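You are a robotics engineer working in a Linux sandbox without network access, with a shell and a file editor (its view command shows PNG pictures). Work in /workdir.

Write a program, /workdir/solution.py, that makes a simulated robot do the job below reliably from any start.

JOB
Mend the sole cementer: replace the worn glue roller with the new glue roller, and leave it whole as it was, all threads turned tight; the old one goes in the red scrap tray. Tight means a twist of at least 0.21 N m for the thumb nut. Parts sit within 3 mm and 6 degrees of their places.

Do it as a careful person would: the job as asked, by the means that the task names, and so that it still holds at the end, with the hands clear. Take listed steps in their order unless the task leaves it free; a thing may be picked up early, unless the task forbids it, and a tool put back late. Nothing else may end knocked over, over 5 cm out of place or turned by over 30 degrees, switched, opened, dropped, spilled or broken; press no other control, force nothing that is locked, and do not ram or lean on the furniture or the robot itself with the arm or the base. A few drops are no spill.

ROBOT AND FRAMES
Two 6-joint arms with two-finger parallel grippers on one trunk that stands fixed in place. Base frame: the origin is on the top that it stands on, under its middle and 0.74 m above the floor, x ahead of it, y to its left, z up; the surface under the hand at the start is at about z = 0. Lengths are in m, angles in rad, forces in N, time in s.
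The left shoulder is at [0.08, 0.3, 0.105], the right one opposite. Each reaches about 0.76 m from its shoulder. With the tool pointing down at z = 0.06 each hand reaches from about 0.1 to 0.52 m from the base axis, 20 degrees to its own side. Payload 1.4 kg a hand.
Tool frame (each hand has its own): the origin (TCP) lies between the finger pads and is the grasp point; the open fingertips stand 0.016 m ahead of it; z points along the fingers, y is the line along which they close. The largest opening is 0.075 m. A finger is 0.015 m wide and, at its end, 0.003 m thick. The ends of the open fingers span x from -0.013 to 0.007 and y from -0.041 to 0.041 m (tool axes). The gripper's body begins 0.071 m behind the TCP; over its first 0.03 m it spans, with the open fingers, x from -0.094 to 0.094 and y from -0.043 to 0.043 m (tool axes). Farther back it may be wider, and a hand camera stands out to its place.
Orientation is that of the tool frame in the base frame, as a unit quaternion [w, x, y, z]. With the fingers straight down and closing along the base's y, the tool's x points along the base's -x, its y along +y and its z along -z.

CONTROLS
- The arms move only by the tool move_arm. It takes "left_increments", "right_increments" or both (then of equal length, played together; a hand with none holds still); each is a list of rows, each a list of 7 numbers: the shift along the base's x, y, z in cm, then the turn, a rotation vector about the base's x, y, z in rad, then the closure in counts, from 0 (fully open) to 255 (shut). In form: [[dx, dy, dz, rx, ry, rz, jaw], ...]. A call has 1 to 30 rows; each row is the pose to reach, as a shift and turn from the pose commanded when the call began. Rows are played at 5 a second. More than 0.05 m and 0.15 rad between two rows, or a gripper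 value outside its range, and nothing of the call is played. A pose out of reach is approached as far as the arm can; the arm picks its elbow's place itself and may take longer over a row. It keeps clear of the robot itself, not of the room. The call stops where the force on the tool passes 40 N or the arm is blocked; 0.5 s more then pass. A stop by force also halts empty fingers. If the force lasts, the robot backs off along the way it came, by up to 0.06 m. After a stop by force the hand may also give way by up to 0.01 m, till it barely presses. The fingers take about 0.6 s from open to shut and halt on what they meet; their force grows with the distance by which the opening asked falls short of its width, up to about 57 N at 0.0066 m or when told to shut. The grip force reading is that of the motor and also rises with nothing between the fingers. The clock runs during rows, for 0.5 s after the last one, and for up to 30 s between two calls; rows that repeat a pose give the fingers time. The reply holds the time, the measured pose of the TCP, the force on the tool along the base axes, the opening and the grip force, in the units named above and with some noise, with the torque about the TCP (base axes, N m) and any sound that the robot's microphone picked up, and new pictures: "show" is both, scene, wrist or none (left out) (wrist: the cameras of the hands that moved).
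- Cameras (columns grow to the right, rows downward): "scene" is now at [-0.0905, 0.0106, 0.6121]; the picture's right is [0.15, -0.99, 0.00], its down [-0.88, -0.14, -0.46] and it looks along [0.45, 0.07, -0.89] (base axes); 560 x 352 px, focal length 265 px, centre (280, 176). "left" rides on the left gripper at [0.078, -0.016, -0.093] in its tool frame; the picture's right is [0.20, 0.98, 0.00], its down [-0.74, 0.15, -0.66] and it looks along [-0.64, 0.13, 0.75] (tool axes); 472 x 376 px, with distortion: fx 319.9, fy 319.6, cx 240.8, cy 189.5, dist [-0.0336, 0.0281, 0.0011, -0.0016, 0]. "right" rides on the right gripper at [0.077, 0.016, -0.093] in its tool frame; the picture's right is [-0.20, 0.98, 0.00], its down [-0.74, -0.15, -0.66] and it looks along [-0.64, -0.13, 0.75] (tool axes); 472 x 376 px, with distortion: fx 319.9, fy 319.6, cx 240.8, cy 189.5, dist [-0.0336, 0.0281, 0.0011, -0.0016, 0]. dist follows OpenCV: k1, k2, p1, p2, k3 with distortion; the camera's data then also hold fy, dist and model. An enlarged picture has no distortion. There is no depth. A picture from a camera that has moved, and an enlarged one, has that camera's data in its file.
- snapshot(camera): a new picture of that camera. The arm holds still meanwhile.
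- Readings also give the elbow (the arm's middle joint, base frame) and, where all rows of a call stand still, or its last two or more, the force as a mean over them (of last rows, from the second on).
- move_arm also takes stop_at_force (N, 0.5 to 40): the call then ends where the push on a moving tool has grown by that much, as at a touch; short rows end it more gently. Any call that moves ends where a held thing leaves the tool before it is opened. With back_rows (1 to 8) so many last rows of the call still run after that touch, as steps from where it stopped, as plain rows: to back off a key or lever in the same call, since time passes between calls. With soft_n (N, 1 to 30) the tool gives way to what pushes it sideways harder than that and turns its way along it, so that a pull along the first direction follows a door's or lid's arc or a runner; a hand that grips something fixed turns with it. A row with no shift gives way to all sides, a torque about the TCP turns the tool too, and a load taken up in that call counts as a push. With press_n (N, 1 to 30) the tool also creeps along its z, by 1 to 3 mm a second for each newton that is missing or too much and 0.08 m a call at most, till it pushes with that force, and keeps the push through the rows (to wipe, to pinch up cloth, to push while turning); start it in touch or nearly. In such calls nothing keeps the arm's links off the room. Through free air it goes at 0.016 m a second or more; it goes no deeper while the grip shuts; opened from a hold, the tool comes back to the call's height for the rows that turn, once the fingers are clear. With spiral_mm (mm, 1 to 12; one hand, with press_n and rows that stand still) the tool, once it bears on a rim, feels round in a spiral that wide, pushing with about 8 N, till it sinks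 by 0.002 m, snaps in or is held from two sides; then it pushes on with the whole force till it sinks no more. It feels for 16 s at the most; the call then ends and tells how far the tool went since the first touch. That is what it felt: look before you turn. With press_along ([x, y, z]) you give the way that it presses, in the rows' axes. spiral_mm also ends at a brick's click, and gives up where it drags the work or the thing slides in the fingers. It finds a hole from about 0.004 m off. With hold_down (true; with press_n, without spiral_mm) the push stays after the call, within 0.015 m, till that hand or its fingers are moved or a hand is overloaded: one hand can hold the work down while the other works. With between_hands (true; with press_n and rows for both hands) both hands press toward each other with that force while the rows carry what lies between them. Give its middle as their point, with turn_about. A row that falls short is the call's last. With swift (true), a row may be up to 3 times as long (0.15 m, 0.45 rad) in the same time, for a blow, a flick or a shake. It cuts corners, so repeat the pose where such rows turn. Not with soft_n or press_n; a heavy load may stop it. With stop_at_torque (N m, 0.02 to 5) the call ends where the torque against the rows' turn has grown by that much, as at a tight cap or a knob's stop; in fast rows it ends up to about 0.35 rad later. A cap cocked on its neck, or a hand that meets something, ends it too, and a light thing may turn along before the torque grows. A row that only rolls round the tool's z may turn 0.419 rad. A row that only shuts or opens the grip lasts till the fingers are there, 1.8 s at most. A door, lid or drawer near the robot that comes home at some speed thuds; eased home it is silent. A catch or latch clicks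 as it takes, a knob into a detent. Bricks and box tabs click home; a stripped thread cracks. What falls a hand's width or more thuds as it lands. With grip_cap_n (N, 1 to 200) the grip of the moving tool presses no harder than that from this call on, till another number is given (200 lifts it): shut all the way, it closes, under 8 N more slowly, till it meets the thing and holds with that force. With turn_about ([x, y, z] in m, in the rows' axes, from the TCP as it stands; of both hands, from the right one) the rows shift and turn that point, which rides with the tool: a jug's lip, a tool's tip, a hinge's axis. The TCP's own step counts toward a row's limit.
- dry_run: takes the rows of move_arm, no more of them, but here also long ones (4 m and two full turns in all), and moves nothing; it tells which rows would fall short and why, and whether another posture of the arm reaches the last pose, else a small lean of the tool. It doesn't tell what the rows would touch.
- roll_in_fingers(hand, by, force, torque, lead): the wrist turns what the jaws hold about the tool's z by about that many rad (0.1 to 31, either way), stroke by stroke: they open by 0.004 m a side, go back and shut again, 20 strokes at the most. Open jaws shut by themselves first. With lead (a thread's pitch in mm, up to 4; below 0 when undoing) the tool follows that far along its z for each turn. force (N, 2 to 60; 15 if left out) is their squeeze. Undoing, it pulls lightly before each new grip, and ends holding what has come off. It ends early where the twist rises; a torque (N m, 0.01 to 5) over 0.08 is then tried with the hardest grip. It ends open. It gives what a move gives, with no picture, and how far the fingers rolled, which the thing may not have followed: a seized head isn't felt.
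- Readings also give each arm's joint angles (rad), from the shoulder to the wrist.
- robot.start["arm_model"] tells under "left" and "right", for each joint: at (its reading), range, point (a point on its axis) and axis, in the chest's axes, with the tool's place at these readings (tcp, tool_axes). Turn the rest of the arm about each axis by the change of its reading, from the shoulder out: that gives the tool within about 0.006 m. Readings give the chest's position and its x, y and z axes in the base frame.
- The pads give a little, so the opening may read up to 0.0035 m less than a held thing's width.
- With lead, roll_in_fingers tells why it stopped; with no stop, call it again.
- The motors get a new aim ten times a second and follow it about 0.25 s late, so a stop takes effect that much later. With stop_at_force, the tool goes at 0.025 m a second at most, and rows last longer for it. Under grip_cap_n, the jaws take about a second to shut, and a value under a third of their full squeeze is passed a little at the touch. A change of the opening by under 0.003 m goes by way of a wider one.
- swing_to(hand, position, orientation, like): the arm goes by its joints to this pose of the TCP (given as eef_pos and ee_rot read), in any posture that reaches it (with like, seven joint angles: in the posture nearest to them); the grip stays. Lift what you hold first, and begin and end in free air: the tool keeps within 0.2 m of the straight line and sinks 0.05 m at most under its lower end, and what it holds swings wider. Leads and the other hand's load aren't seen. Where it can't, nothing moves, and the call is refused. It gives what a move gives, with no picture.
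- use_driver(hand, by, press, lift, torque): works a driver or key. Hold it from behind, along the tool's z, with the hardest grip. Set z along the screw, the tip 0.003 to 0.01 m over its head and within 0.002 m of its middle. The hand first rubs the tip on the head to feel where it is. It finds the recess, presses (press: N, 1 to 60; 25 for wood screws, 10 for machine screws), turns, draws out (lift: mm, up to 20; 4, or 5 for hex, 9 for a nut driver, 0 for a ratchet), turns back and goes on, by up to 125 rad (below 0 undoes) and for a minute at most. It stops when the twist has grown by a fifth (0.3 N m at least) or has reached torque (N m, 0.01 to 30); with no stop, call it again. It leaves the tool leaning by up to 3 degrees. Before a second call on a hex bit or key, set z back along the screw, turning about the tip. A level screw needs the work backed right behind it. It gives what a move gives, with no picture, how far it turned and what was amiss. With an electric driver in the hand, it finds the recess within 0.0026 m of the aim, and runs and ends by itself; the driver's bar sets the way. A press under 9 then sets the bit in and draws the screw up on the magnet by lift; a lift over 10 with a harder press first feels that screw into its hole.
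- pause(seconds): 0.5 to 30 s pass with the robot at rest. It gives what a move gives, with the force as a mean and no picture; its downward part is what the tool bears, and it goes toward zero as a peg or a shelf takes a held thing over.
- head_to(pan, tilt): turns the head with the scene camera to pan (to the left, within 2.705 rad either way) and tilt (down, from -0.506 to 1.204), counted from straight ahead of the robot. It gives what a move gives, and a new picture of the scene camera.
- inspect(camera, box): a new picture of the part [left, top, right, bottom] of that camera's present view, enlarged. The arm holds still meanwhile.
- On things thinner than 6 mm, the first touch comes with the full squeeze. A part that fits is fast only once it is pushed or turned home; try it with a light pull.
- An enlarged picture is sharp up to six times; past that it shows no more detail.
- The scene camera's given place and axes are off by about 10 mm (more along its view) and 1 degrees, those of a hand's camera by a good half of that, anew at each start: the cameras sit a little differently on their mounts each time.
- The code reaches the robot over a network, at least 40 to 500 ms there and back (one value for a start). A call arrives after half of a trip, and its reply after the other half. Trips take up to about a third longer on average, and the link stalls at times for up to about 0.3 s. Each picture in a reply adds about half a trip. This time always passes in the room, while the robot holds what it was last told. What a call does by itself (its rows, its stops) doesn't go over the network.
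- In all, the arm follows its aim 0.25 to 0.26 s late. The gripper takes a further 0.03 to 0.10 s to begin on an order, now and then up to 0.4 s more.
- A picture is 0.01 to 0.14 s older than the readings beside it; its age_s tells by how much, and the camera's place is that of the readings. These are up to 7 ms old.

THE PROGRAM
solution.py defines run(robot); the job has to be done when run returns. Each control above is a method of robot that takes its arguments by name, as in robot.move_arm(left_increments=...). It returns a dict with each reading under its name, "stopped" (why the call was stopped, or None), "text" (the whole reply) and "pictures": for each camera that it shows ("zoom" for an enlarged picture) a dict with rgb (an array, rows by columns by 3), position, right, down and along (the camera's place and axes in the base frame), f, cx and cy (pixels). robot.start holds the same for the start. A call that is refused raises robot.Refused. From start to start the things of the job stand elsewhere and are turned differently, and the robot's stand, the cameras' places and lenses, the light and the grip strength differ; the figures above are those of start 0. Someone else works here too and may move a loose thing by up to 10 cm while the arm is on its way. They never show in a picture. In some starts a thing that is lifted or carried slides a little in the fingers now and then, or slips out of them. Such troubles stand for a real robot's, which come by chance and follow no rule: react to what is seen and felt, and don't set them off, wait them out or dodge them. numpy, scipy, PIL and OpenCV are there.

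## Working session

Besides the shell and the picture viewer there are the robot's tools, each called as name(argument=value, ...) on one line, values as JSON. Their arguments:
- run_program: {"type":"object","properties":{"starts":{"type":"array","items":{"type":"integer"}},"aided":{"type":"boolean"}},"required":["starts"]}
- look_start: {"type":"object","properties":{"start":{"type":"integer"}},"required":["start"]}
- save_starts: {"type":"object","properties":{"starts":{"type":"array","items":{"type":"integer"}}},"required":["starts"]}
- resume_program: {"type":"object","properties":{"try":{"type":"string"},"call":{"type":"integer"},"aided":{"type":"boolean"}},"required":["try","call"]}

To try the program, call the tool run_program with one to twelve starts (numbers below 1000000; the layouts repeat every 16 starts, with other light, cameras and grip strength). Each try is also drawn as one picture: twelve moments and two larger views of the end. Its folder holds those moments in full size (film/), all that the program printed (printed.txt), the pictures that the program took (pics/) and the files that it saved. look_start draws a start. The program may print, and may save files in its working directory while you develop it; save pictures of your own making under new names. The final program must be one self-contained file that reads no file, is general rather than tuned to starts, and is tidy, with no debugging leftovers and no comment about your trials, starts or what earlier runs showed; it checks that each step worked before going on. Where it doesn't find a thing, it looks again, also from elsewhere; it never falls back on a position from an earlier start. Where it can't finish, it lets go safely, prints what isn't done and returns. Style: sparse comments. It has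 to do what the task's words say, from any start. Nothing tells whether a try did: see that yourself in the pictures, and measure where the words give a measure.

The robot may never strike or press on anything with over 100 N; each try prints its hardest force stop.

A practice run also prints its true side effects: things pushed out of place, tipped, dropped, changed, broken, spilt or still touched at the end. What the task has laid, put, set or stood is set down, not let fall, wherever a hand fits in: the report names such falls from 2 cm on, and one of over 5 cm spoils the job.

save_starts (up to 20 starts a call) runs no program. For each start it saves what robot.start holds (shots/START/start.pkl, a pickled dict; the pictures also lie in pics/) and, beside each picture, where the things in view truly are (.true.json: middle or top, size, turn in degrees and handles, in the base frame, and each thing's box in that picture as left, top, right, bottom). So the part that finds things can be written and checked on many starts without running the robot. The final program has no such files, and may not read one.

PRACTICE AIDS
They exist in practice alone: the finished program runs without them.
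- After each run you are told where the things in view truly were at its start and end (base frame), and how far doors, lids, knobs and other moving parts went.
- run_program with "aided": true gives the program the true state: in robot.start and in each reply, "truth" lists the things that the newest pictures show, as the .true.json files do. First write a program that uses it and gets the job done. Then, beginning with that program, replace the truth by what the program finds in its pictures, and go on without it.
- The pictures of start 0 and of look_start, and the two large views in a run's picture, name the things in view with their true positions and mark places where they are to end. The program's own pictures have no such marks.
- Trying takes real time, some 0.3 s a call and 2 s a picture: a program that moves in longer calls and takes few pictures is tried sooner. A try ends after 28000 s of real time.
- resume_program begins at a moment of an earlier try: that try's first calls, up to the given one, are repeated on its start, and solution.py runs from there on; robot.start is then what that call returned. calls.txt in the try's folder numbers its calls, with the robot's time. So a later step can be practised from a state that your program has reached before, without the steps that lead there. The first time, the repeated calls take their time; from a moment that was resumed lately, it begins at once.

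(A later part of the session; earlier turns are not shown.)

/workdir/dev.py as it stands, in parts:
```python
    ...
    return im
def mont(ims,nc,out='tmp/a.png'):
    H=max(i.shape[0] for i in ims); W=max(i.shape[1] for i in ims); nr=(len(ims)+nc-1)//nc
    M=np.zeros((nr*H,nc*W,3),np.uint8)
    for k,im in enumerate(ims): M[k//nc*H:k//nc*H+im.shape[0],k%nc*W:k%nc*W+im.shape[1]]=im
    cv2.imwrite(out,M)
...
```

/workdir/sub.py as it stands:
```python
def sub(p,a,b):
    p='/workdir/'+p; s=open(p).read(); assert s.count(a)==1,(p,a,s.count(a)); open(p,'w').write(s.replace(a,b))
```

run_program(starts=[400,401,402,403,404,405,406,407,408,409,410,411], aided=false)

```text
start 400: the program ran to its end; ended at 1571 s after 980 calls; force stops 0; side effects: none; picture: runs/024_start400/film.png
truly, at the start (base frame, m): new glue roller middle [0.269, -0.206, 0.03], turned -90.0 degrees; bridge plate middle [0.175, 0.07, 0.132], turned -90.0 degrees; gap block middle [0.175, -0.014, 0.094], turned -90.0 degrees; gap block middle [0.175, 0.154, 0.094], turned 90.0 degrees; thumb nut middle [0.151, 0.004, 0.134], turned -90.0 degrees; thumb nut middle [0.199, 0.136, 0.134], turned -90.0 degrees; worn glue roller middle [0.175, 0.074, 0.052], turned -90.0 degrees; red scrap tray top [0.262, 0.386, 0.004], turned -124.0 degrees; scrap tray middle [0.262, 0.386, 0.018], turned -124.0 degrees; leaflet middle [0.538, 0.087, 0.133], turned -90.0 degrees
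truly, at the end (base frame, m): new glue roller middle [0.175, 0.074, 0.052], turned -90.0 degrees; pressure roller middle [0.175, 0.07, 0.098], turned -90.0 degrees; bridge plate middle [0.175, 0.07, 0.132], turned -90.0 degrees; gap block middle [0.175, -0.014, 0.094], turned -90.0 degrees; gap block middle [0.176, 0.155, 0.094], turned 90.0 degrees; thumb nut middle [0.151, 0.004, 0.133], turned -65.0 degrees; thumb nut middle [0.199, 0.136, 0.133], turned -61.0 degrees; worn glue roller middle [0.256, 0.385, 0.026], turned 56.0 degrees; scrap tray middle [0.264, 0.388, 0.018], turned -124.0 degrees; leaflet middle [0.538, 0.087, 0.133], turned -90.0 degrees; heel block middle [-0.05, 0.29, 0.032], turned 179.0 degrees
The glue roller is replaced, both thumb nuts are tight and the worn roller lies in the scrap tray.

start 401: the program ran to its end; ended at 1457 s after 839 calls; force stops 0; side effects: none; picture: runs/024_start401/film.png
truly, at the start (base frame, m): new glue roller middle [0.269, -0.206, 0.03], turned -90.0 degrees; bridge plate middle [0.175, 0.07, 0.132], turned -90.0 degrees; gap block middle [0.175, -0.014, 0.094], turned -90.0 degrees; gap block middle [0.175, 0.154, 0.094], turned 90.0 degrees; thumb nut middle [0.151, 0.004, 0.134], turned -90.0 degrees; thumb nut middle [0.199, 0.136, 0.134], turned -90.0 degrees; worn glue roller middle [0.175, 0.074, 0.052], turned -90.0 degrees; leaflet middle [0.534, 0.156, 0.133], turned -88.0 degrees; scrap tray middle [0.226, 0.383, 0.018], turned -117.0 degrees
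truly, at the end (base frame, m): new glue roller middle [0.175, 0.075, 0.052], turned -90.0 degrees; pressure roller middle [0.176, 0.07, 0.098], turned -90.0 degrees; bridge plate middle [0.175, 0.07, 0.132], turned -90.0 degrees; gap block middle [0.175, -0.014, 0.094], turned -90.0 degrees; gap block middle [0.176, 0.154, 0.094], turned 90.0 degrees; thumb nut middle [0.151, 0.004, 0.133], turned -140.0 degrees; thumb nut middle [0.199, 0.136, 0.133], turned -82.0 degrees; worn glue roller middle [0.219, 0.378, 0.026], turned 63.0 degrees; scrap tray middle [0.226, 0.383, 0.018], turned -117.0 degrees; leaflet middle [0.534, 0.156, 0.133], turned -88.0 degrees; heel block middle [-0.05, 0.29, 0.032], turned 179.0 degrees
The glue roller is replaced, both thumb nuts are tight and the worn roller lies in the scrap tray.

start 402: the program ran to its end; ended at 1456 s after 850 calls; force stops 0; side effects: none; picture: runs/024_start402/film.png
truly, at the start (base frame, m): new glue roller middle [0.269, -0.206, 0.03], turned -90.0 degrees; bridge plate middle [0.175, 0.07, 0.132], turned -90.0 degrees; gap block middle [0.175, -0.014, 0.094], turned -90.0 degrees; gap block middle [0.175, 0.154, 0.094], turned 90.0 degrees; thumb nut middle [0.151, 0.004, 0.134], turned -90.0 degrees; thumb nut middle [0.199, 0.136, 0.134], turned -90.0 degrees; worn glue roller middle [0.175, 0.074, 0.052], turned -90.0 degrees; leaflet middle [0.521, 0.185, 0.133], turned -95.0 degrees; scrap tray middle [0.272, 0.414, 0.018], turned -79.0 degrees
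truly, at the end (base frame, m): new glue roller middle [0.175, 0.074, 0.052], turned -90.0 degrees; pressure roller middle [0.175, 0.071, 0.098], turned -90.0 degrees; bridge plate middle [0.175, 0.07, 0.132], turned -90.0 degrees; gap block middle [0.175, -0.014, 0.094], turned -90.0 degrees; gap block middle [0.175, 0.155, 0.094], turned 90.0 degrees; thumb nut middle [0.151, 0.004, 0.133], turned -76.0 degrees; thumb nut middle [0.199, 0.136, 0.133], turned -107.0 degrees; worn glue roller middle [0.269, 0.406, 0.026], turned 102.0 degrees; red scrap tray top [0.272, 0.414, 0.004], turned -79.0 degrees; scrap tray middle [0.272, 0.414, 0.018], turned -79.0 degrees; leaflet middle [0.521, 0.185, 0.133], turned -95.0 degrees; heel block middle [-0.05, 0.29, 0.032], turned 179.0 degrees
The glue roller is replaced, both thumb nuts are tight and the worn roller lies in the scrap tray.

start 403: the program ran to its end; ended at 1573 s after 891 calls; force stops 0; side effects: none; picture: runs/024_start403/film.png
truly, at the start (base frame, m): new glue roller middle [0.269, -0.206, 0.03], turned -90.0 degrees; bridge plate middle [0.175, 0.07, 0.132], turned -90.0 degrees; gap block middle [0.175, -0.014, 0.094], turned -90.0 degrees; gap block middle [0.175, 0.154, 0.094], turned 90.0 degrees; thumb nut middle [0.151, 0.004, 0.134], turned -90.0 degrees; thumb nut middle [0.199, 0.136, 0.134], turned -90.0 degrees; worn glue roller middle [0.175, 0.074, 0.052], turned -90.0 degrees; red scrap tray top [0.286, 0.376, 0.004], turned -89.0 degrees; scrap tray middle [0.286, 0.376, 0.018], turned -89.0 degrees; leaflet middle [0.52, 0.029, 0.133], turned -97.0 degrees
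truly, at the end (base frame, m): new glue roller middle [0.176, 0.073, 0.052], turned -90.0 degrees; pressure roller middle [0.176, 0.07, 0.098], turned -90.0 degrees; bridge plate middle [0.175, 0.071, 0.132], turned -90.0 degrees; gap block middle [0.175, -0.014, 0.094], turned -90.0 degrees; gap block middle [0.174, 0.155, 0.094], turned 90.0 degrees; thumb nut middle [0.151, 0.004, 0.133], turned -78.0 degrees; thumb nut middle [0.199, 0.136, 0.133], turned -83.0 degrees; worn glue roller middle [0.281, 0.365, 0.026], turned 91.0 degrees; red scrap tray top [0.286, 0.376, 0.004], turned -89.0 degrees; scrap tray middle [0.286, 0.376, 0.018], turned -89.0 degrees; heel block middle [-0.05, 0.29, 0.032], turned 179.0 degrees; leaflet middle [0.52, 0.029, 0.133], turned -97.0 degrees
The glue roller is replaced, both thumb nuts are tight and the worn roller lies in the scrap tray.

start 404: the program ran to its end; ended at 1498 s after 811 calls; force stops 0; side effects: none; picture: runs/024_start404/film.png
truly, at the start (base frame, m): new glue roller middle [0.269, -0.206, 0.03], turned -90.0 degrees; bridge plate middle [0.175, 0.07, 0.132], turned -90.0 degrees; gap block middle [0.175, -0.014, 0.094], turned -90.0 degrees; gap block middle [0.175, 0.154, 0.094], turned 90.0 degrees; thumb nut middle [0.151, 0.004, 0.134], turned -90.0 degrees; thumb nut middle [0.199, 0.136, 0.134], turned -90.0 degrees; worn glue roller middle [0.175, 0.074, 0.052], turned -90.0 degrees; red scrap tray top [0.379, 0.39, 0.004], turned -106.0 degrees; scrap tray middle [0.379, 0.39, 0.018], turned -106.0 degrees; leaflet middle [0.511, -0.029, 0.133], turned -81.0 degrees
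truly, at the end (base frame, m): new glue roller middle [0.176, 0.074, 0.052], turned -90.0 degrees; pressure roller middle [0.174, 0.071, 0.098], turned -90.0 degrees; bridge plate middle [0.175, 0.071, 0.132], turned -90.0 degrees; gap block middle [0.176, -0.014, 0.094], turned -90.0 degrees; gap block middle [0.175, 0.155, 0.094], turned 90.0 degrees; thumb nut middle [0.151, 0.004, 0.133], turned -80.0 degrees; thumb nut middle [0.199, 0.136, 0.133], turned -78.0 degrees; worn glue roller middle [0.381, 0.387, 0.026], turned 74.0 degrees; red scrap tray top [0.379, 0.39, 0.004], turned -106.0 degrees; scrap tray middle [0.379, 0.39, 0.018], turned -106.0 degrees; heel block middle [-0.05, 0.29, 0.032], turned 179.0 degrees; leaflet middle [0.511, -0.029, 0.133], turned -81.0 degrees
The glue roller is replaced, both thumb nuts are tight and the worn roller lies in the scrap tray.

start 405: the program ran to its end; ended at 1651 s after 935 calls; force stops 0; side effects: none; picture: runs/024_start405/film.png
truly, at the start (base frame, m): new glue roller middle [0.269, -0.206, 0.03], turned -90.0 degrees; bridge plate middle [0.175, 0.07, 0.132], turned -90.0 degrees; gap block middle [0.175, -0.014, 0.094], turned -90.0 degrees; gap block middle [0.175, 0.154, 0.094], turned 90.0 degrees; thumb nut middle [0.151, 0.004, 0.134], turned -90.0 degrees; thumb nut middle [0.199, 0.136, 0.134], turned -90.0 degrees; worn glue roller middle [0.175, 0.074, 0.052], turned -90.0 degrees; red scrap tray top [0.245, 0.396, 0.004], turned -96.0 degrees; leaflet middle [0.504, 0.167, 0.133], turned -86.0 degrees; scrap tray middle [0.245, 0.396, 0.018], turned -96.0 degrees
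truly, at the end (base frame, m): new glue roller middle [0.175, 0.074, 0.052], turned -90.0 degrees; pressure roller middle [0.175, 0.07, 0.098], turned -90.0 degrees; bridge plate middle [0.175, 0.071, 0.132], turned -90.0 degrees; gap block middle [0.176, -0.014, 0.094], turned -90.0 degrees; gap block middle [0.175, 0.155, 0.094], turned 90.0 degrees; thumb nut middle [0.151, 0.004, 0.133], turned -140.0 degrees; thumb nut middle [0.199, 0.136, 0.133], turned -61.0 degrees; worn glue roller middle [0.239, 0.39, 0.026], turned 84.0 degrees; red scrap tray top [0.245, 0.397, 0.004], turned -96.0 degrees; scrap tray middle [0.245, 0.397, 0.018], turned -96.0 degrees; leaflet middle [0.504, 0.167, 0.133], turned -86.0 degrees; heel block middle [-0.05, 0.29, 0.032], turned 179.0 degrees
The glue roller is replaced, both thumb nuts are tight and the worn roller lies in the scrap tray.

start 406: the program ran to its end; ended at 2006 s after 1129 calls; force stops 0; side effects: none; picture: runs/024_start406/film.png
truly, at the start (base frame, m): new glue roller middle [0.269, -0.206, 0.03], turned -90.0 degrees; bridge plate middle [0.175, 0.07, 0.132], turned -90.0 degrees; gap block middle [0.175, -0.014, 0.094], turned -90.0 degrees; gap block middle [0.175, 0.154, 0.094], turned 90.0 degrees; thumb nut middle [0.151, 0.004, 0.134], turned -90.0 degrees; thumb nut middle [0.199, 0.136, 0.134], turned -90.0 degrees; worn glue roller middle [0.175, 0.074, 0.052], turned -90.0 degrees; red scrap tray top [0.281, 0.352, 0.004], turned -88.0 degrees; scrap tray middle [0.281, 0.352, 0.018], turned -88.0 degrees; leaflet middle [0.499, 0.072, 0.133], turned -86.0 degrees; heel block middle [-0.05, 0.29, 0.032], turned 179.0 degrees
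truly, at the end (base frame, m): new glue roller middle [0.175, 0.075, 0.052], turned -90.0 degrees; pressure roller middle [0.175, 0.07, 0.098], turned -90.0 degrees; bridge plate middle [0.175, 0.071, 0.132], turned -90.0 degrees; gap block middle [0.175, -0.014, 0.094], turned -90.0 degrees; gap block middle [0.174, 0.155, 0.094], turned 90.0 degrees; thumb nut middle [0.151, 0.004, 0.133], turned -83.0 degrees; thumb nut middle [0.199, 0.136, 0.133], turned -81.0 degrees; worn glue roller middle [0.279, 0.345, 0.026], turned 92.0 degrees; red scrap tray top [0.281, 0.352, 0.004], turned -88.0 degrees; scrap tray middle [0.281, 0.352, 0.018], turned -88.0 degrees; leaflet middle [0.5, 0.072, 0.133], turned -86.0 degrees; heel block middle [-0.05, 0.29, 0.032], turned 179.0 degrees
The glue roller is replaced, both thumb nuts are tight and the worn roller lies in the scrap tray.

start 407: the program ran to its end; ended at 1495 s after 959 calls; force stops 0; side effects: none; picture: runs/024_start407/film.png
truly, at the start (base frame, m): new glue roller middle [0.269, -0.206, 0.03], turned -90.0 degrees; bridge plate middle [0.175, 0.07, 0.132], turned -90.0 degrees; gap block middle [0.175, -0.014, 0.094], turned -90.0 degrees; gap block middle [0.175, 0.154, 0.094], turned 90.0 degrees; thumb nut middle [0.151, 0.004, 0.134], turned -90.0 degrees; thumb nut middle [0.199, 0.136, 0.134], turned -90.0 degrees; worn glue roller middle [0.175, 0.074, 0.052], turned -90.0 degrees; scrap tray middle [0.262, 0.409, 0.018], turned -92.0 degrees; leaflet middle [0.519, 0.105, 0.133], turned -93.0 degrees
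truly, at the end (base frame, m): new glue roller middle [0.175, 0.075, 0.052], turned -90.0 degrees; pressure roller middle [0.176, 0.07, 0.098], turned -90.0 degrees; bridge plate middle [0.175, 0.07, 0.132], turned -90.0 degrees; gap block middle [0.175, -0.014, 0.094], turned -90.0 degrees; gap block middle [0.176, 0.155, 0.094], turned 90.0 degrees; thumb nut middle [0.151, 0.004, 0.133], turned -113.0 degrees; thumb nut middle [0.199, 0.136, 0.133], turned -81.0 degrees; worn glue roller middle [0.261, 0.403, 0.026], turned 88.0 degrees; red scrap tray top [0.262, 0.409, 0.004], turned -92.0 degrees; scrap tray middle [0.262, 0.409, 0.018], turned -92.0 degrees; leaflet middle [0.519, 0.105, 0.133], turned -93.0 degrees; heel block middle [-0.05, 0.29, 0.032], turned 179.0 degrees
The glue roller is replaced, both thumb nuts are tight and the worn roller lies in the scrap tray.

start 408: the program ran to its end; ended at 1485 s after 886 calls; force stops 0; side effects: none; picture: runs/024_start408/film.png
truly, at the start (base frame, m): new glue roller middle [0.269, -0.206, 0.03], turned -90.0 degrees; bridge plate middle [0.175, 0.07, 0.132], turned -90.0 degrees; gap block middle [0.175, -0.014, 0.094], turned -90.0 degrees; gap block middle [0.175, 0.154, 0.094], turned 90.0 degrees; thumb nut middle [0.151, 0.004, 0.134], turned -90.0 degrees; thumb nut middle [0.199, 0.136, 0.134], turned -90.0 degrees; worn glue roller middle [0.175, 0.074, 0.052], turned -90.0 degrees; red scrap tray top [0.338, 0.359, 0.004], turned -102.0 degrees; scrap tray middle [0.338, 0.359, 0.018], turned -102.0 degrees; leaflet middle [0.539, 0.144, 0.133], turned -90.0 degrees
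truly, at the end (base frame, m): new glue roller middle [0.175, 0.074, 0.052], turned -90.0 degrees; pressure roller middle [0.175, 0.071, 0.098], turned -90.0 degrees; bridge plate middle [0.176, 0.069, 0.132], turned -90.0 degrees; gap block middle [0.175, -0.014, 0.094], turned -90.0 degrees; gap block middle [0.176, 0.155, 0.094], turned 90.0 degrees; thumb nut middle [0.151, 0.004, 0.133], turned -66.0 degrees; thumb nut middle [0.199, 0.136, 0.133], turned -76.0 degrees; worn glue roller middle [0.341, 0.353, 0.026], turned 78.0 degrees; red scrap tray top [0.338, 0.359, 0.004], turned -102.0 degrees; scrap tray middle [0.338, 0.359, 0.018], turned -102.0 degrees; leaflet middle [0.539, 0.144, 0.133], turned -90.0 degrees; heel block middle [-0.05, 0.29, 0.032], turned 179.0 degrees
The glue roller is replaced, both thumb nuts are tight and the worn roller lies in the scrap tray.

start 409: the program ran to its end; ended at 1354 s after 864 calls; force stops 0; side effects: none; picture: runs/024_start409/film.png
truly, at the start (base frame, m): new glue roller middle [0.269, -0.206, 0.03], turned -90.0 degrees; bridge plate middle [0.175, 0.07, 0.132], turned -90.0 degrees; gap block middle [0.175, -0.014, 0.094], turned -90.0 degrees; gap block middle [0.175, 0.154, 0.094], turned 90.0 degrees; thumb nut middle [0.151, 0.004, 0.134], turned -90.0 degrees; thumb nut middle [0.199, 0.136, 0.134], turned -90.0 degrees; worn glue roller middle [0.175, 0.074, 0.052], turned -90.0 degrees; red scrap tray top [0.232, 0.4, 0.004], turned -68.0 degrees; scrap tray middle [0.232, 0.4, 0.018], turned -68.0 degrees; leaflet middle [0.495, 0.121, 0.133], turned -83.0 degrees; heel block middle [-0.05, 0.29, 0.032], turned 179.0 degrees
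truly, at the end (base frame, m): new glue roller middle [0.175, 0.073, 0.052], turned -90.0 degrees; pressure roller middle [0.175, 0.069, 0.098], turned -90.0 degrees; bridge plate middle [0.175, 0.07, 0.132], turned -90.0 degrees; gap block middle [0.176, -0.015, 0.094], turned -90.0 degrees; gap block middle [0.174, 0.154, 0.094], turned 90.0 degrees; thumb nut middle [0.151, 0.004, 0.133], turned -110.0 degrees; thumb nut middle [0.199, 0.136, 0.133], turned -85.0 degrees; worn glue roller middle [0.234, 0.389, 0.026], turned 112.0 degrees; red scrap tray top [0.232, 0.4, 0.004], turned -68.0 degrees; scrap tray middle [0.232, 0.4, 0.018], turned -68.0 degrees; leaflet middle [0.495, 0.121, 0.133], turned -83.0 degrees; heel block middle [-0.05, 0.29, 0.032], turned 179.0 degrees
The glue roller is replaced, both thumb nuts are tight and the worn roller lies in the scrap tray.

start 410: the program ran to its end; ended at 1862 s after 905 calls; force stops 0; side effects: none; picture: runs/024_start410/film.png
truly, at the start (base frame, m): new glue roller middle [0.269, -0.206, 0.03], turned -90.0 degrees; bridge plate middle [0.175, 0.07, 0.132], turned -90.0 degrees; gap block middle [0.175, -0.014, 0.094], turned -90.0 degrees; gap block middle [0.175, 0.154, 0.094], turned 90.0 degrees; thumb nut middle [0.151, 0.004, 0.134], turned -90.0 degrees; thumb nut middle [0.199, 0.136, 0.134], turned -90.0 degrees; worn glue roller middle [0.175, 0.074, 0.052], turned -90.0 degrees; red scrap tray top [0.309, 0.386, 0.004], turned -113.0 degrees; scrap tray middle [0.309, 0.386, 0.018], turned -113.0 degrees; leaflet middle [0.531, 0.008, 0.133], turned -90.0 degrees
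truly, at the end (base frame, m): new glue roller middle [0.175, 0.074, 0.052], turned -90.0 degrees; pressure roller middle [0.176, 0.071, 0.098], turned -90.0 degrees; bridge plate middle [0.174, 0.071, 0.132], turned -90.0 degrees; gap block middle [0.175, -0.014, 0.094], turned -90.0 degrees; gap block middle [0.175, 0.155, 0.094], turned 90.0 degrees; thumb nut middle [0.151, 0.004, 0.133], turned -159.0 degrees; thumb nut middle [0.199, 0.136, 0.133], turned -78.0 degrees; worn glue roller middle [0.303, 0.384, 0.026], turned 68.0 degrees; scrap tray middle [0.309, 0.386, 0.018], turned -113.0 degrees; heel block middle [-0.05, 0.29, 0.032], turned 179.0 degrees; leaflet middle [0.531, 0.008, 0.133], turned -90.0 degrees
The glue roller is replaced, both thumb nuts are tight and the worn roller lies in the scrap tray.

start 411: the program ran to its end; ended at 1371 s after 832 calls; force stops 0; side effects: none; picture: runs/024_start411/film.png
truly, at the start (base frame, m): new glue roller middle [0.269, -0.206, 0.03], turned -90.0 degrees; bridge plate middle [0.175, 0.07, 0.132], turned -90.0 degrees; gap block middle [0.175, -0.014, 0.094], turned -90.0 degrees; gap block middle [0.175, 0.154, 0.094], turned 90.0 degrees; thumb nut middle [0.151, 0.004, 0.134], turned -90.0 degrees; thumb nut middle [0.199, 0.136, 0.134], turned -90.0 degrees; worn glue roller middle [0.175, 0.074, 0.052], turned -90.0 degrees; red scrap tray top [0.248, 0.392, 0.004], turned -81.0 degrees; scrap tray middle [0.248, 0.392, 0.018], turned -81.0 degrees; leaflet middle [0.503, 0.14, 0.133], turned -83.0 degrees; heel block middle [-0.05, 0.29, 0.032], turned 179.0 degrees
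truly, at the end (base frame, m): new glue roller middle [0.176, 0.075, 0.052], turned -90.0 degrees; pressure roller middle [0.174, 0.07, 0.098], turned -90.0 degrees; bridge plate middle [0.176, 0.07, 0.132], turned -90.0 degrees; gap block middle [0.176, -0.014, 0.094], turned -90.0 degrees; gap block middle [0.175, 0.154, 0.094], turned 90.0 degrees; thumb nut middle [0.151, 0.004, 0.133], turned -85.0 degrees; thumb nut middle [0.199, 0.136, 0.133], turned -78.0 degrees; worn glue roller middle [0.24, 0.391, 0.026], turned 100.0 degrees; red scrap tray top [0.248, 0.392, 0.004], turned -81.0 degrees; scrap tray middle [0.248, 0.392, 0.018], turned -81.0 degrees; leaflet middle [0.503, 0.14, 0.133], turned -83.0 degrees; heel block middle [-0.05, 0.29, 0.032], turned 179.0 degrees
The glue roller is replaced, both thumb nuts are tight and the worn roller lies in the scrap tray.
```

```bash
cd /workdir; ls runs/024_start406; head -5 runs/024_start406/calls.txt | cut -c1-250; for d in runs/024_start*; do echo $d $(grep -c "left the tool" $d/calls.txt) $(grep -ci "thud" $d/calls.txt) $(grep -c "out of reach" $d/calls.txt) $(grep -ci "blocked" $d/calls.txt) $(grep -c head_to $d/calls.txt) $(grep -c dry_run $d/calls.txt); done
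```

```text
calls.txt
film
film.png
pics
printed.txt
solution.py
1 1.2 s head_to
2 1.6 s inspect
3 5.6 s inspect
4 7.6 s head_to
5 8.4 s inspect
runs/024_start400 0 0 0 0 34 68
runs/024_start401 0 0 0 0 35 68
runs/024_start402 0 0 0 0 33 68
runs/024_start403 0 0 0 0 35 74
runs/024_start404 0 0 0 0 13 68
runs/024_start405 0 0 0 0 39 70
runs/024_start406 0 0 0 0 45 90
runs/024_start407 0 0 0 0 39 78
runs/024_start408 0 0 0 0 33 68
runs/024_start409 0 0 0 0 33 68
runs/024_start410 0 0 0 0 37 73
runs/024_start411 0 0 0 0 33 68
```

View /workdir/runs/024_start406/film.png

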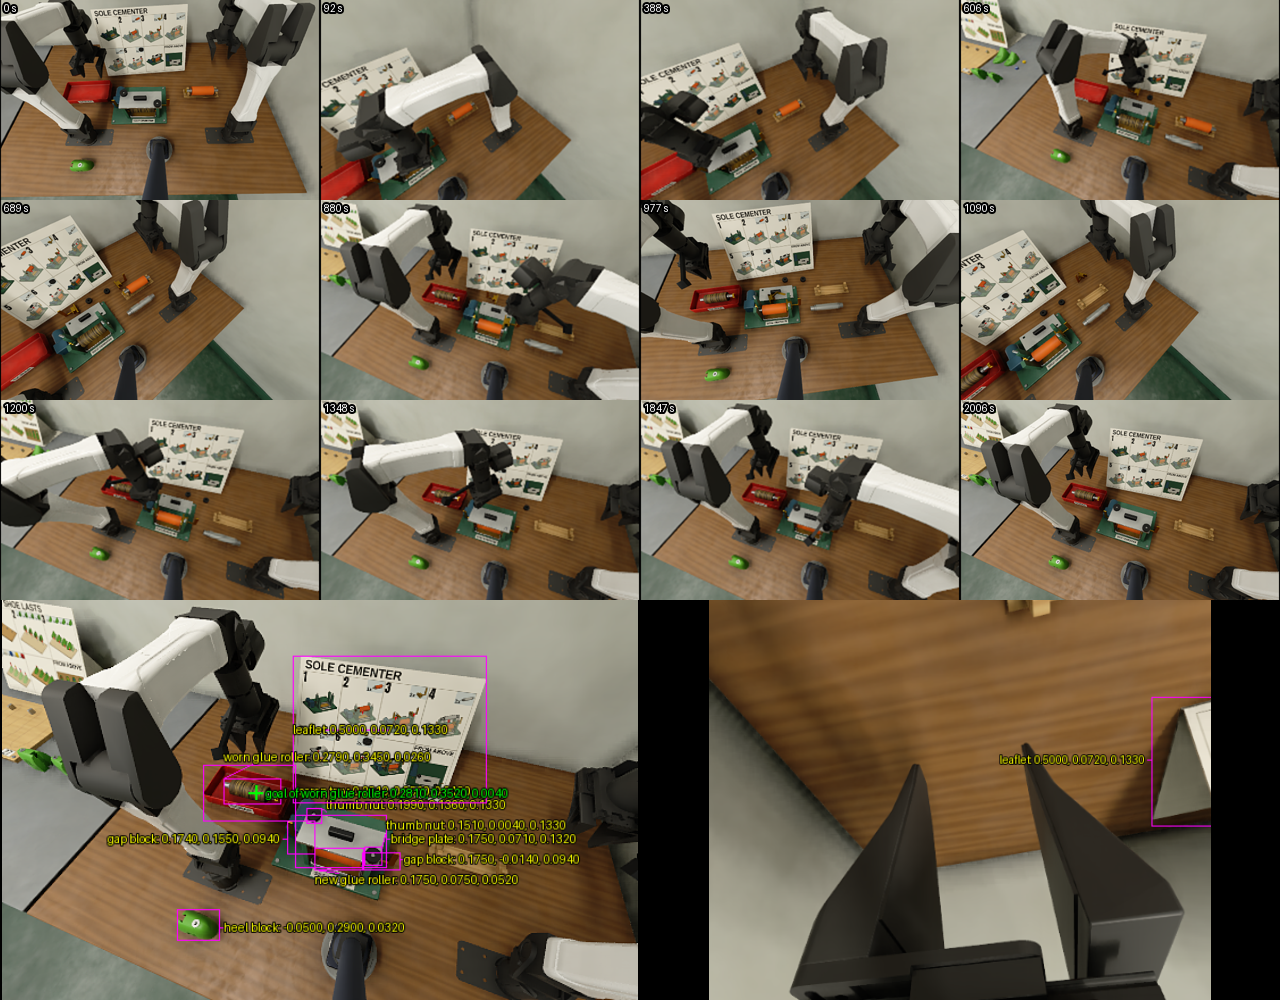

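```bash
cd /workdir && cut -d' ' -f4- runs/024_start406/calls.txt | sed 's/[0-9.]\+/N/g' | sort | uniq -c | sort -rn | head -12; ls runs/024_start406/pics | wc -l; ls runs/024_start406/pics | head -8; ls runs/024_start406/film; for d in runs/024_start*; do echo $d; grep -E "stopp|left the|slip" $d/calls.txt | grep -v torque | cut -c1-140; done
```

```text
    692 move_arm
    156 inspect
    146 snapshot
     90 dry_run
     45 head_to
700
000_left.json
000_left.png
000_right.json
000_right.png
000_scene.json
000_scene.png
001_scene.json
001_scene.png
00_0s.png
01_92s.png
02_388s.png
03_606s.png
04_689s.png
05_880s.png
06_977s.png
07_1090s.png
08_1200s.png
09_1348s.png
10_1847s.png
11_2006s.png
runs/024_start400
runs/024_start401
runs/024_start402
runs/024_start403
runs/024_start404
runs/024_start405
runs/024_start406
runs/024_start407
runs/024_start408
runs/024_start409
runs/024_start410
runs/024_start411
```

```bash
cd /workdir && cat > steps.py <<'E'
import glob,sys,re
def steps(d):
    C=[l.split()[-1] for l in open(d+'/calls.txt')]
    s=''.join(dict(move_arm='m',inspect='i',snapshot='s',dry_run='d',head_to='h')[c] for c in C)
    cuts=[m.start() for m in re.finditer(r'(?<=m)[ih]{2,}',s)]
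    pic=lambda k:sum(c in 'ish' for c in s[:k])+1
    return s,cuts,pic
if __name__=='__main__':
  for d in sorted(glob.glob('runs/'+sys.argv[1]+'*')):
    s,cuts,pic=steps(d)
    print(d[5:],len(cuts),' '.join('%d@%d'%(s[a:b].count('m'),pic(a)) for a,b in zip(cuts,cuts[1:]+[len(s)])))
E
python3 steps.py 024
```

```text
024_start400 15 101@15 99@35 15@51 21@63 18@76 15@90 20@107 30@126 39@151 32@175 21@198 21@216 100@231 100@250 0@268
024_start401 15 73@18 72@34 16@49 17@61 20@74 18@88 18@105 26@124 21@149 19@169 20@188 18@206 84@221 82@239 0@256
024_start402 15 73@15 80@31 13@46 15@58 16@71 15@85 22@102 30@121 22@146 19@166 24@185 20@203 94@218 75@236 0@252
024_start403 16 73@15 73@31 14@46 16@58 19@69 17@83 18@100 31@119 2@144 46@155 19@186 24@205 17@224 87@239 76@257 0@273
024_start404 15 75@16 73@34 14@49 16@61 19@72 17@84 20@97 31@112 19@133 23@151 25@168 17@184 73@199 77@216 0@232
024_start405 16 71@15 100@31 15@47 17@59 18@72 19@86 20@103 28@122 20@147 21@167 23@186 21@204 3@219 125@225 83@249 0@268
024_start406 19 74@15 72@31 15@46 19@58 18@71 20@85 19@102 32@121 47@146 8@174 16@187 17@207 27@226 26@245 23@263 80@278 80@295 88@326 0@346
024_start407 17 80@15 73@31 15@46 17@58 19@71 16@85 22@102 32@121 20@146 46@165 19@191 23@210 21@228 4@243 81@250 90@274 0@291
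024_start408 15 100@15 71@32 12@47 16@59 15@72 17@86 19@103 27@122 24@147 21@167 19@186 20@204 74@219 113@236 0@258
024_start409 15 82@15 75@31 16@46 17@58 18@71 21@85 21@102 29@121 21@146 20@166 22@185 18@203 83@218 88@236 0@253
024_start410 16 83@15 75@31 15@46 17@58 10@71 18@81 18@100 20@117 32@136 29@161 25@183 19@202 17@220 77@235 97@252 0@269
024_start411 15 74@15 72@31 13@46 16@58 18@71 15@85 20@102 34@121 19@146 21@166 24@185 18@203 75@218 81@235 0@252
```

```bash
cd /workdir && cat > pm.py <<'E'
import sys,glob,cv2,numpy as np
# pm.py ncols width RUN:a-b[,c] ...
cols,W=int(sys.argv[1]),int(sys.argv[2]); tiles=[]
for spec in sys.argv[3:]:
    run,r=spec.split(':')
    for part in r.split(','):
        a,_,b=part.partition('-')
        for k in range(int(a),int(b or a)+1):
            f=glob.glob(f'runs/{run}/pics/{k:03d}_*.png')[0]; im=cv2.imread(f); H=int(W*.72); s=min(W/im.shape[1],H/im.shape[0])
            im=cv2.resize(im,None,fx=s,fy=s,interpolation=cv2.INTER_AREA); t=np.zeros((H,W,3),np.uint8); t[:im.shape[0],:im.shape[1]]=im[:H,:W]
            cv2.putText(t,run[-3:]+':'+str(k),(2,13),0,.45,(0,255,255),1); tiles.append(t)
while len(tiles)%cols: tiles.append(tiles[0]*0)
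cv2.imwrite('tmp/a.png',np.vstack([np.hstack(tiles[i:i+cols]) for i in range(0,len(tiles),cols)]))
E
python3 pm.py 6 260 024_start406:157-176,184-186,196-206,225,226
```

```text
Traceback (most recent call last):
  File "/workdir/pm.py", line 9, in <module>
    f=glob.glob(f'runs/{run}/pics/{k:03d}_*.png')[0]; im=cv2.imread(f); H=int(W*.72); s=min(W/im.shape[1],H/im.shape[0])
      ~~~~~~~~~~~~~~~~~~~~~~~~~~~~~~~~~~~~~~~~~~~^^^
IndexError: list index out of range
```

View /workdir/tmp/a.png

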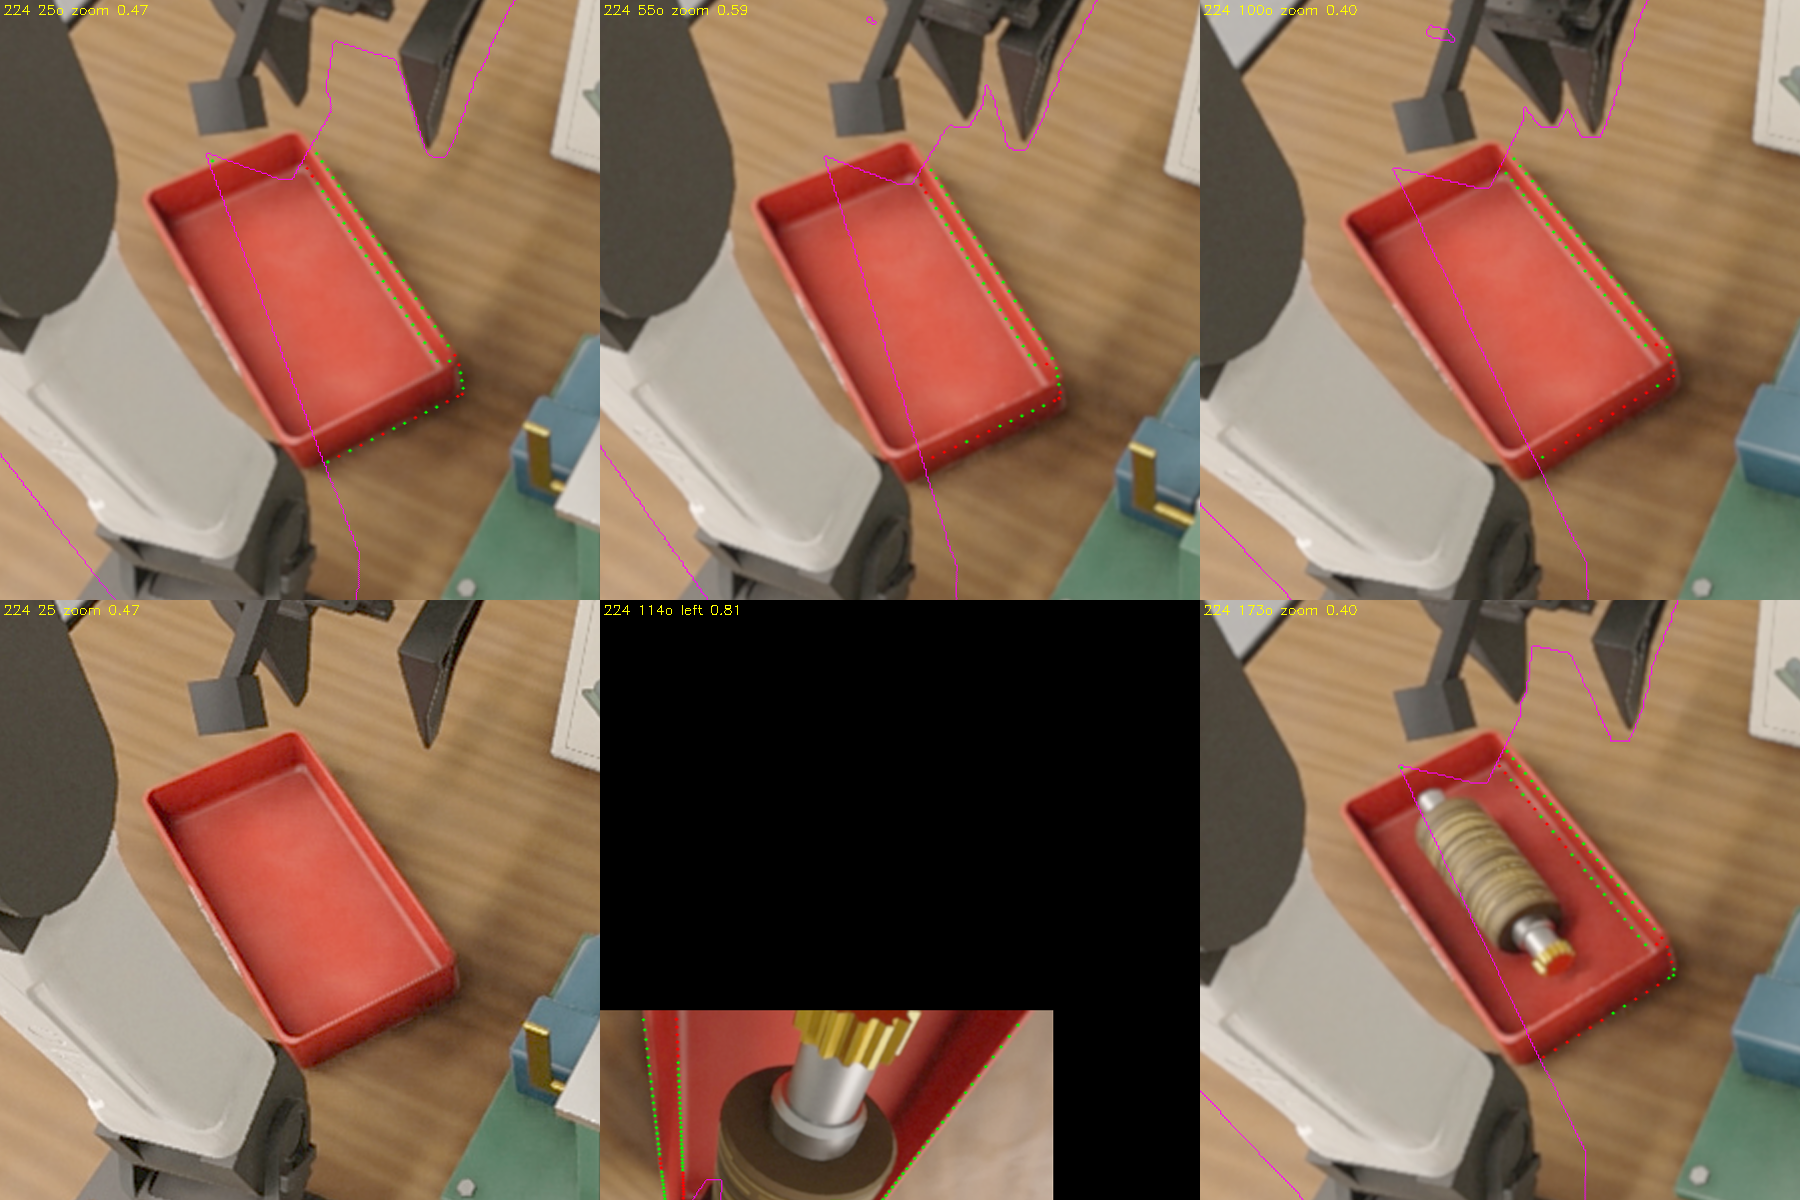

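```bash
cd /workdir && python3 - <<'E'
from sub import sub
sub('pm.py',"f=glob.glob(f'runs/{run}/pics/{k:03d}_*.png')[0]","f=sorted(glob.glob(f'runs/{run}/pics/*.png'),key=lambda p:int(p.split('/')[-1].split('_')[0]))[k+2]")
E
python3 pm.py 6 260 024_start406:157-176,184-186,196-206,225,226 && echo ok
```

```text
ok
```

View /workdir/tmp/a.png

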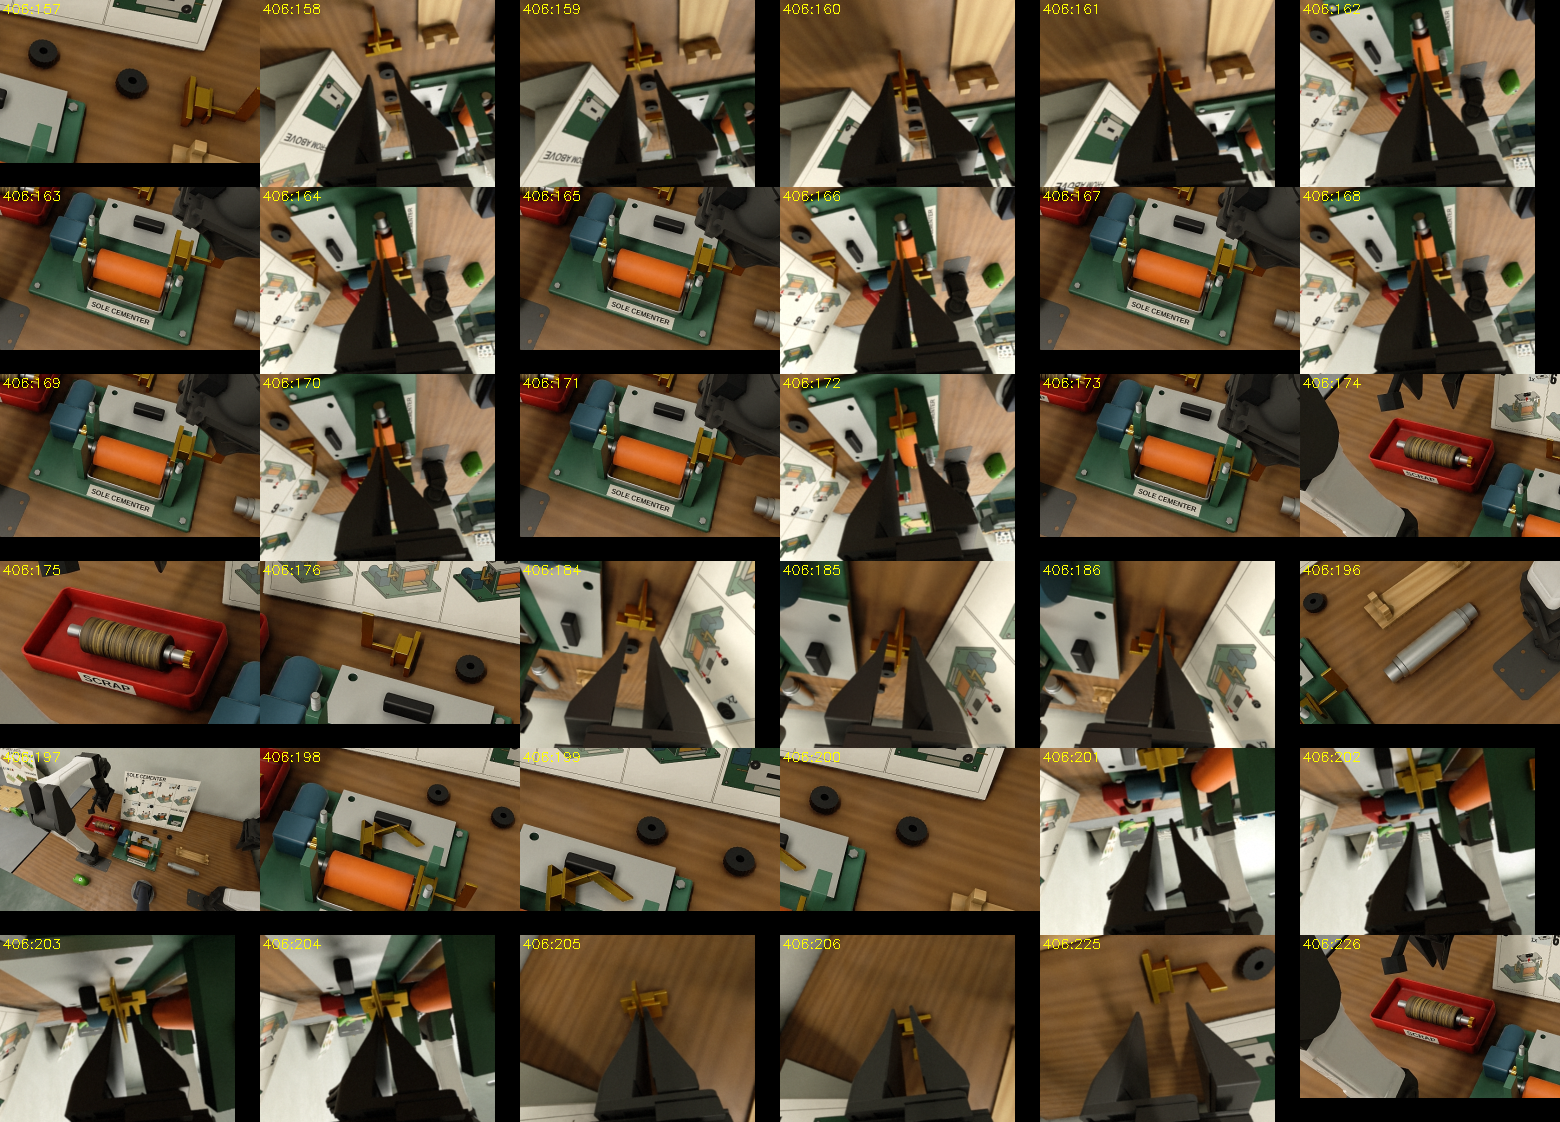

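```bash
cd /workdir && python3 pm.py 6 260 024_start403:141-146,149,152 024_start405:216-225 024_start407:240-247 024_start410:76-85 && echo ok
```

```text
ok
```

View /workdir/tmp/a.png

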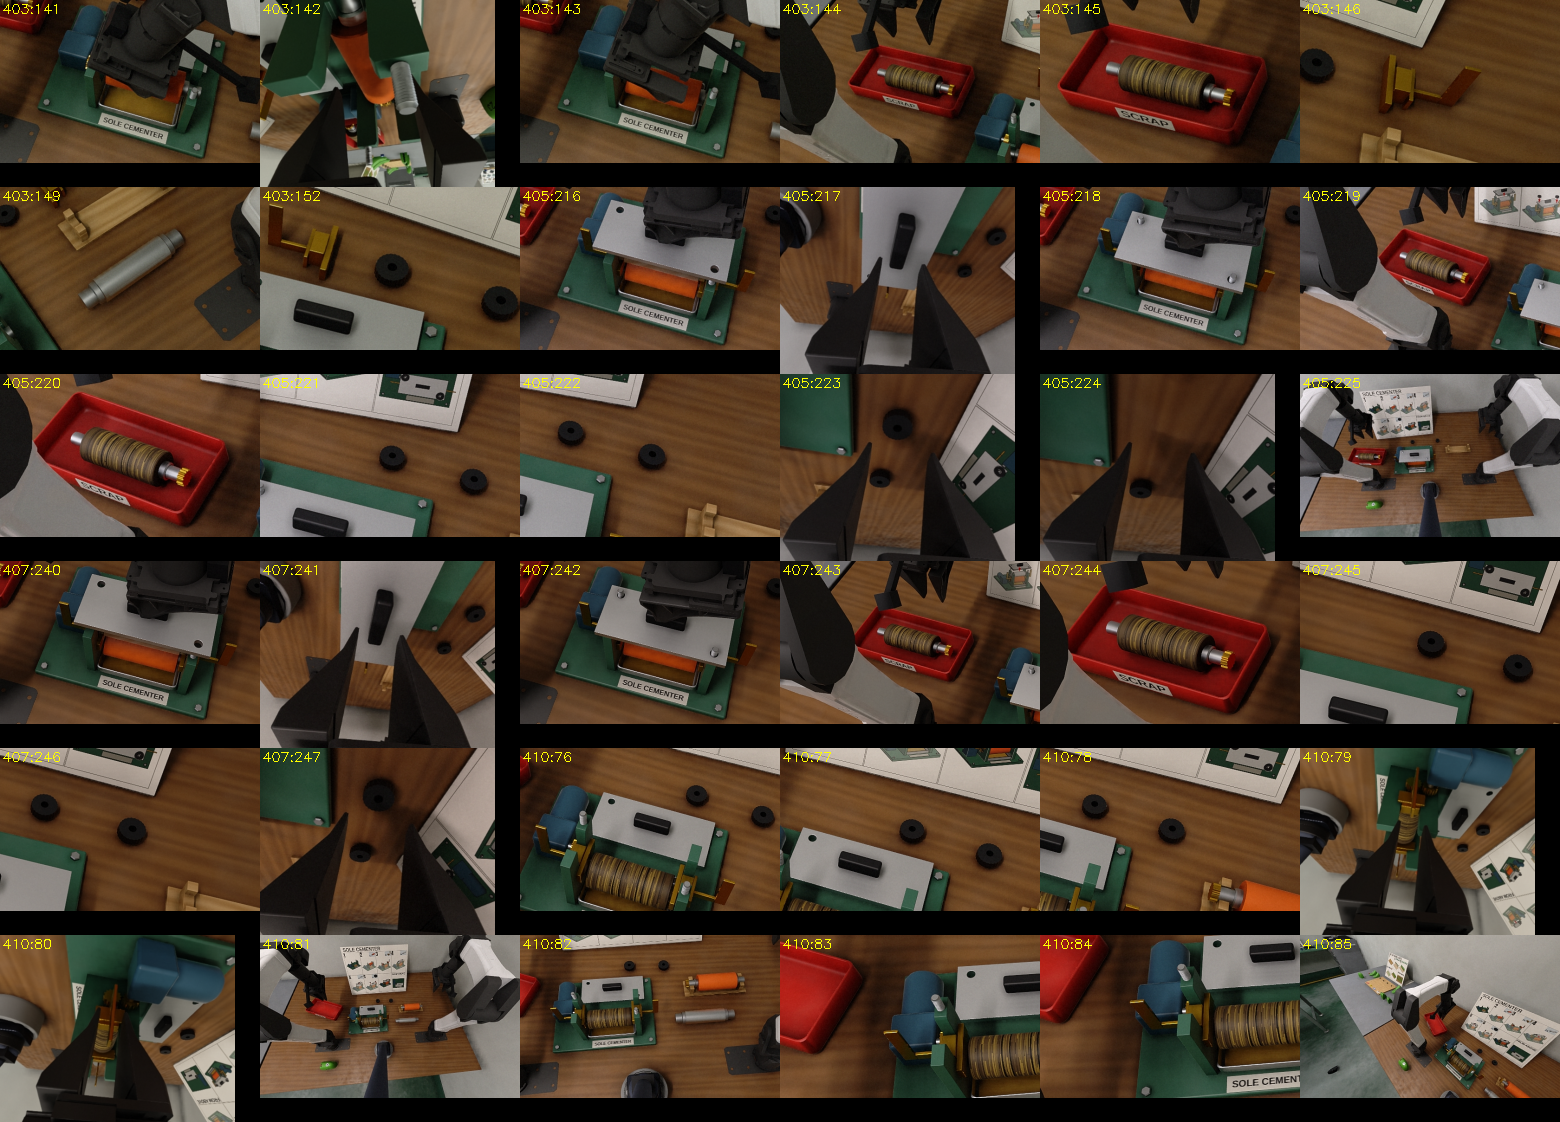

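```bash
cd /workdir && python3 pm.py 6 260 024_start403:154-158 024_start407:248-252 024_start406:304-329 && python3 - <<'E'
from steps import steps
s,cuts,pic=steps('runs/024_start406'); print(s[cuts[-3]:])
s,cuts,pic=steps('runs/024_start410'); print(s[cuts[4]:cuts[6]])
E
```

```text
iiidmsmsmsmmmmmsmsimmsimmmmmmmmmmsimmsimmmmmmmmmsimmsimmmmmmmmmmmmsimmmmsimmmmmmmmmsimmsimmmmmmmmsiddmsmmmmmmmmmsmiiidmsmsmsmmsmsimmsimmmmmmmmsimmmmsimmmmmmmmmsmmmmmmmmmmmmmmmmmsmmmmmmmmmmmmmmmmmsmmmmmmmmmmmmmmmmmmmmmmmmsimii
ihiihiiidddddmsmsmmmmmmmmhiiihihiihiiidddddmsmsmmmmmmmmsiddmsmmmmmmsm
```

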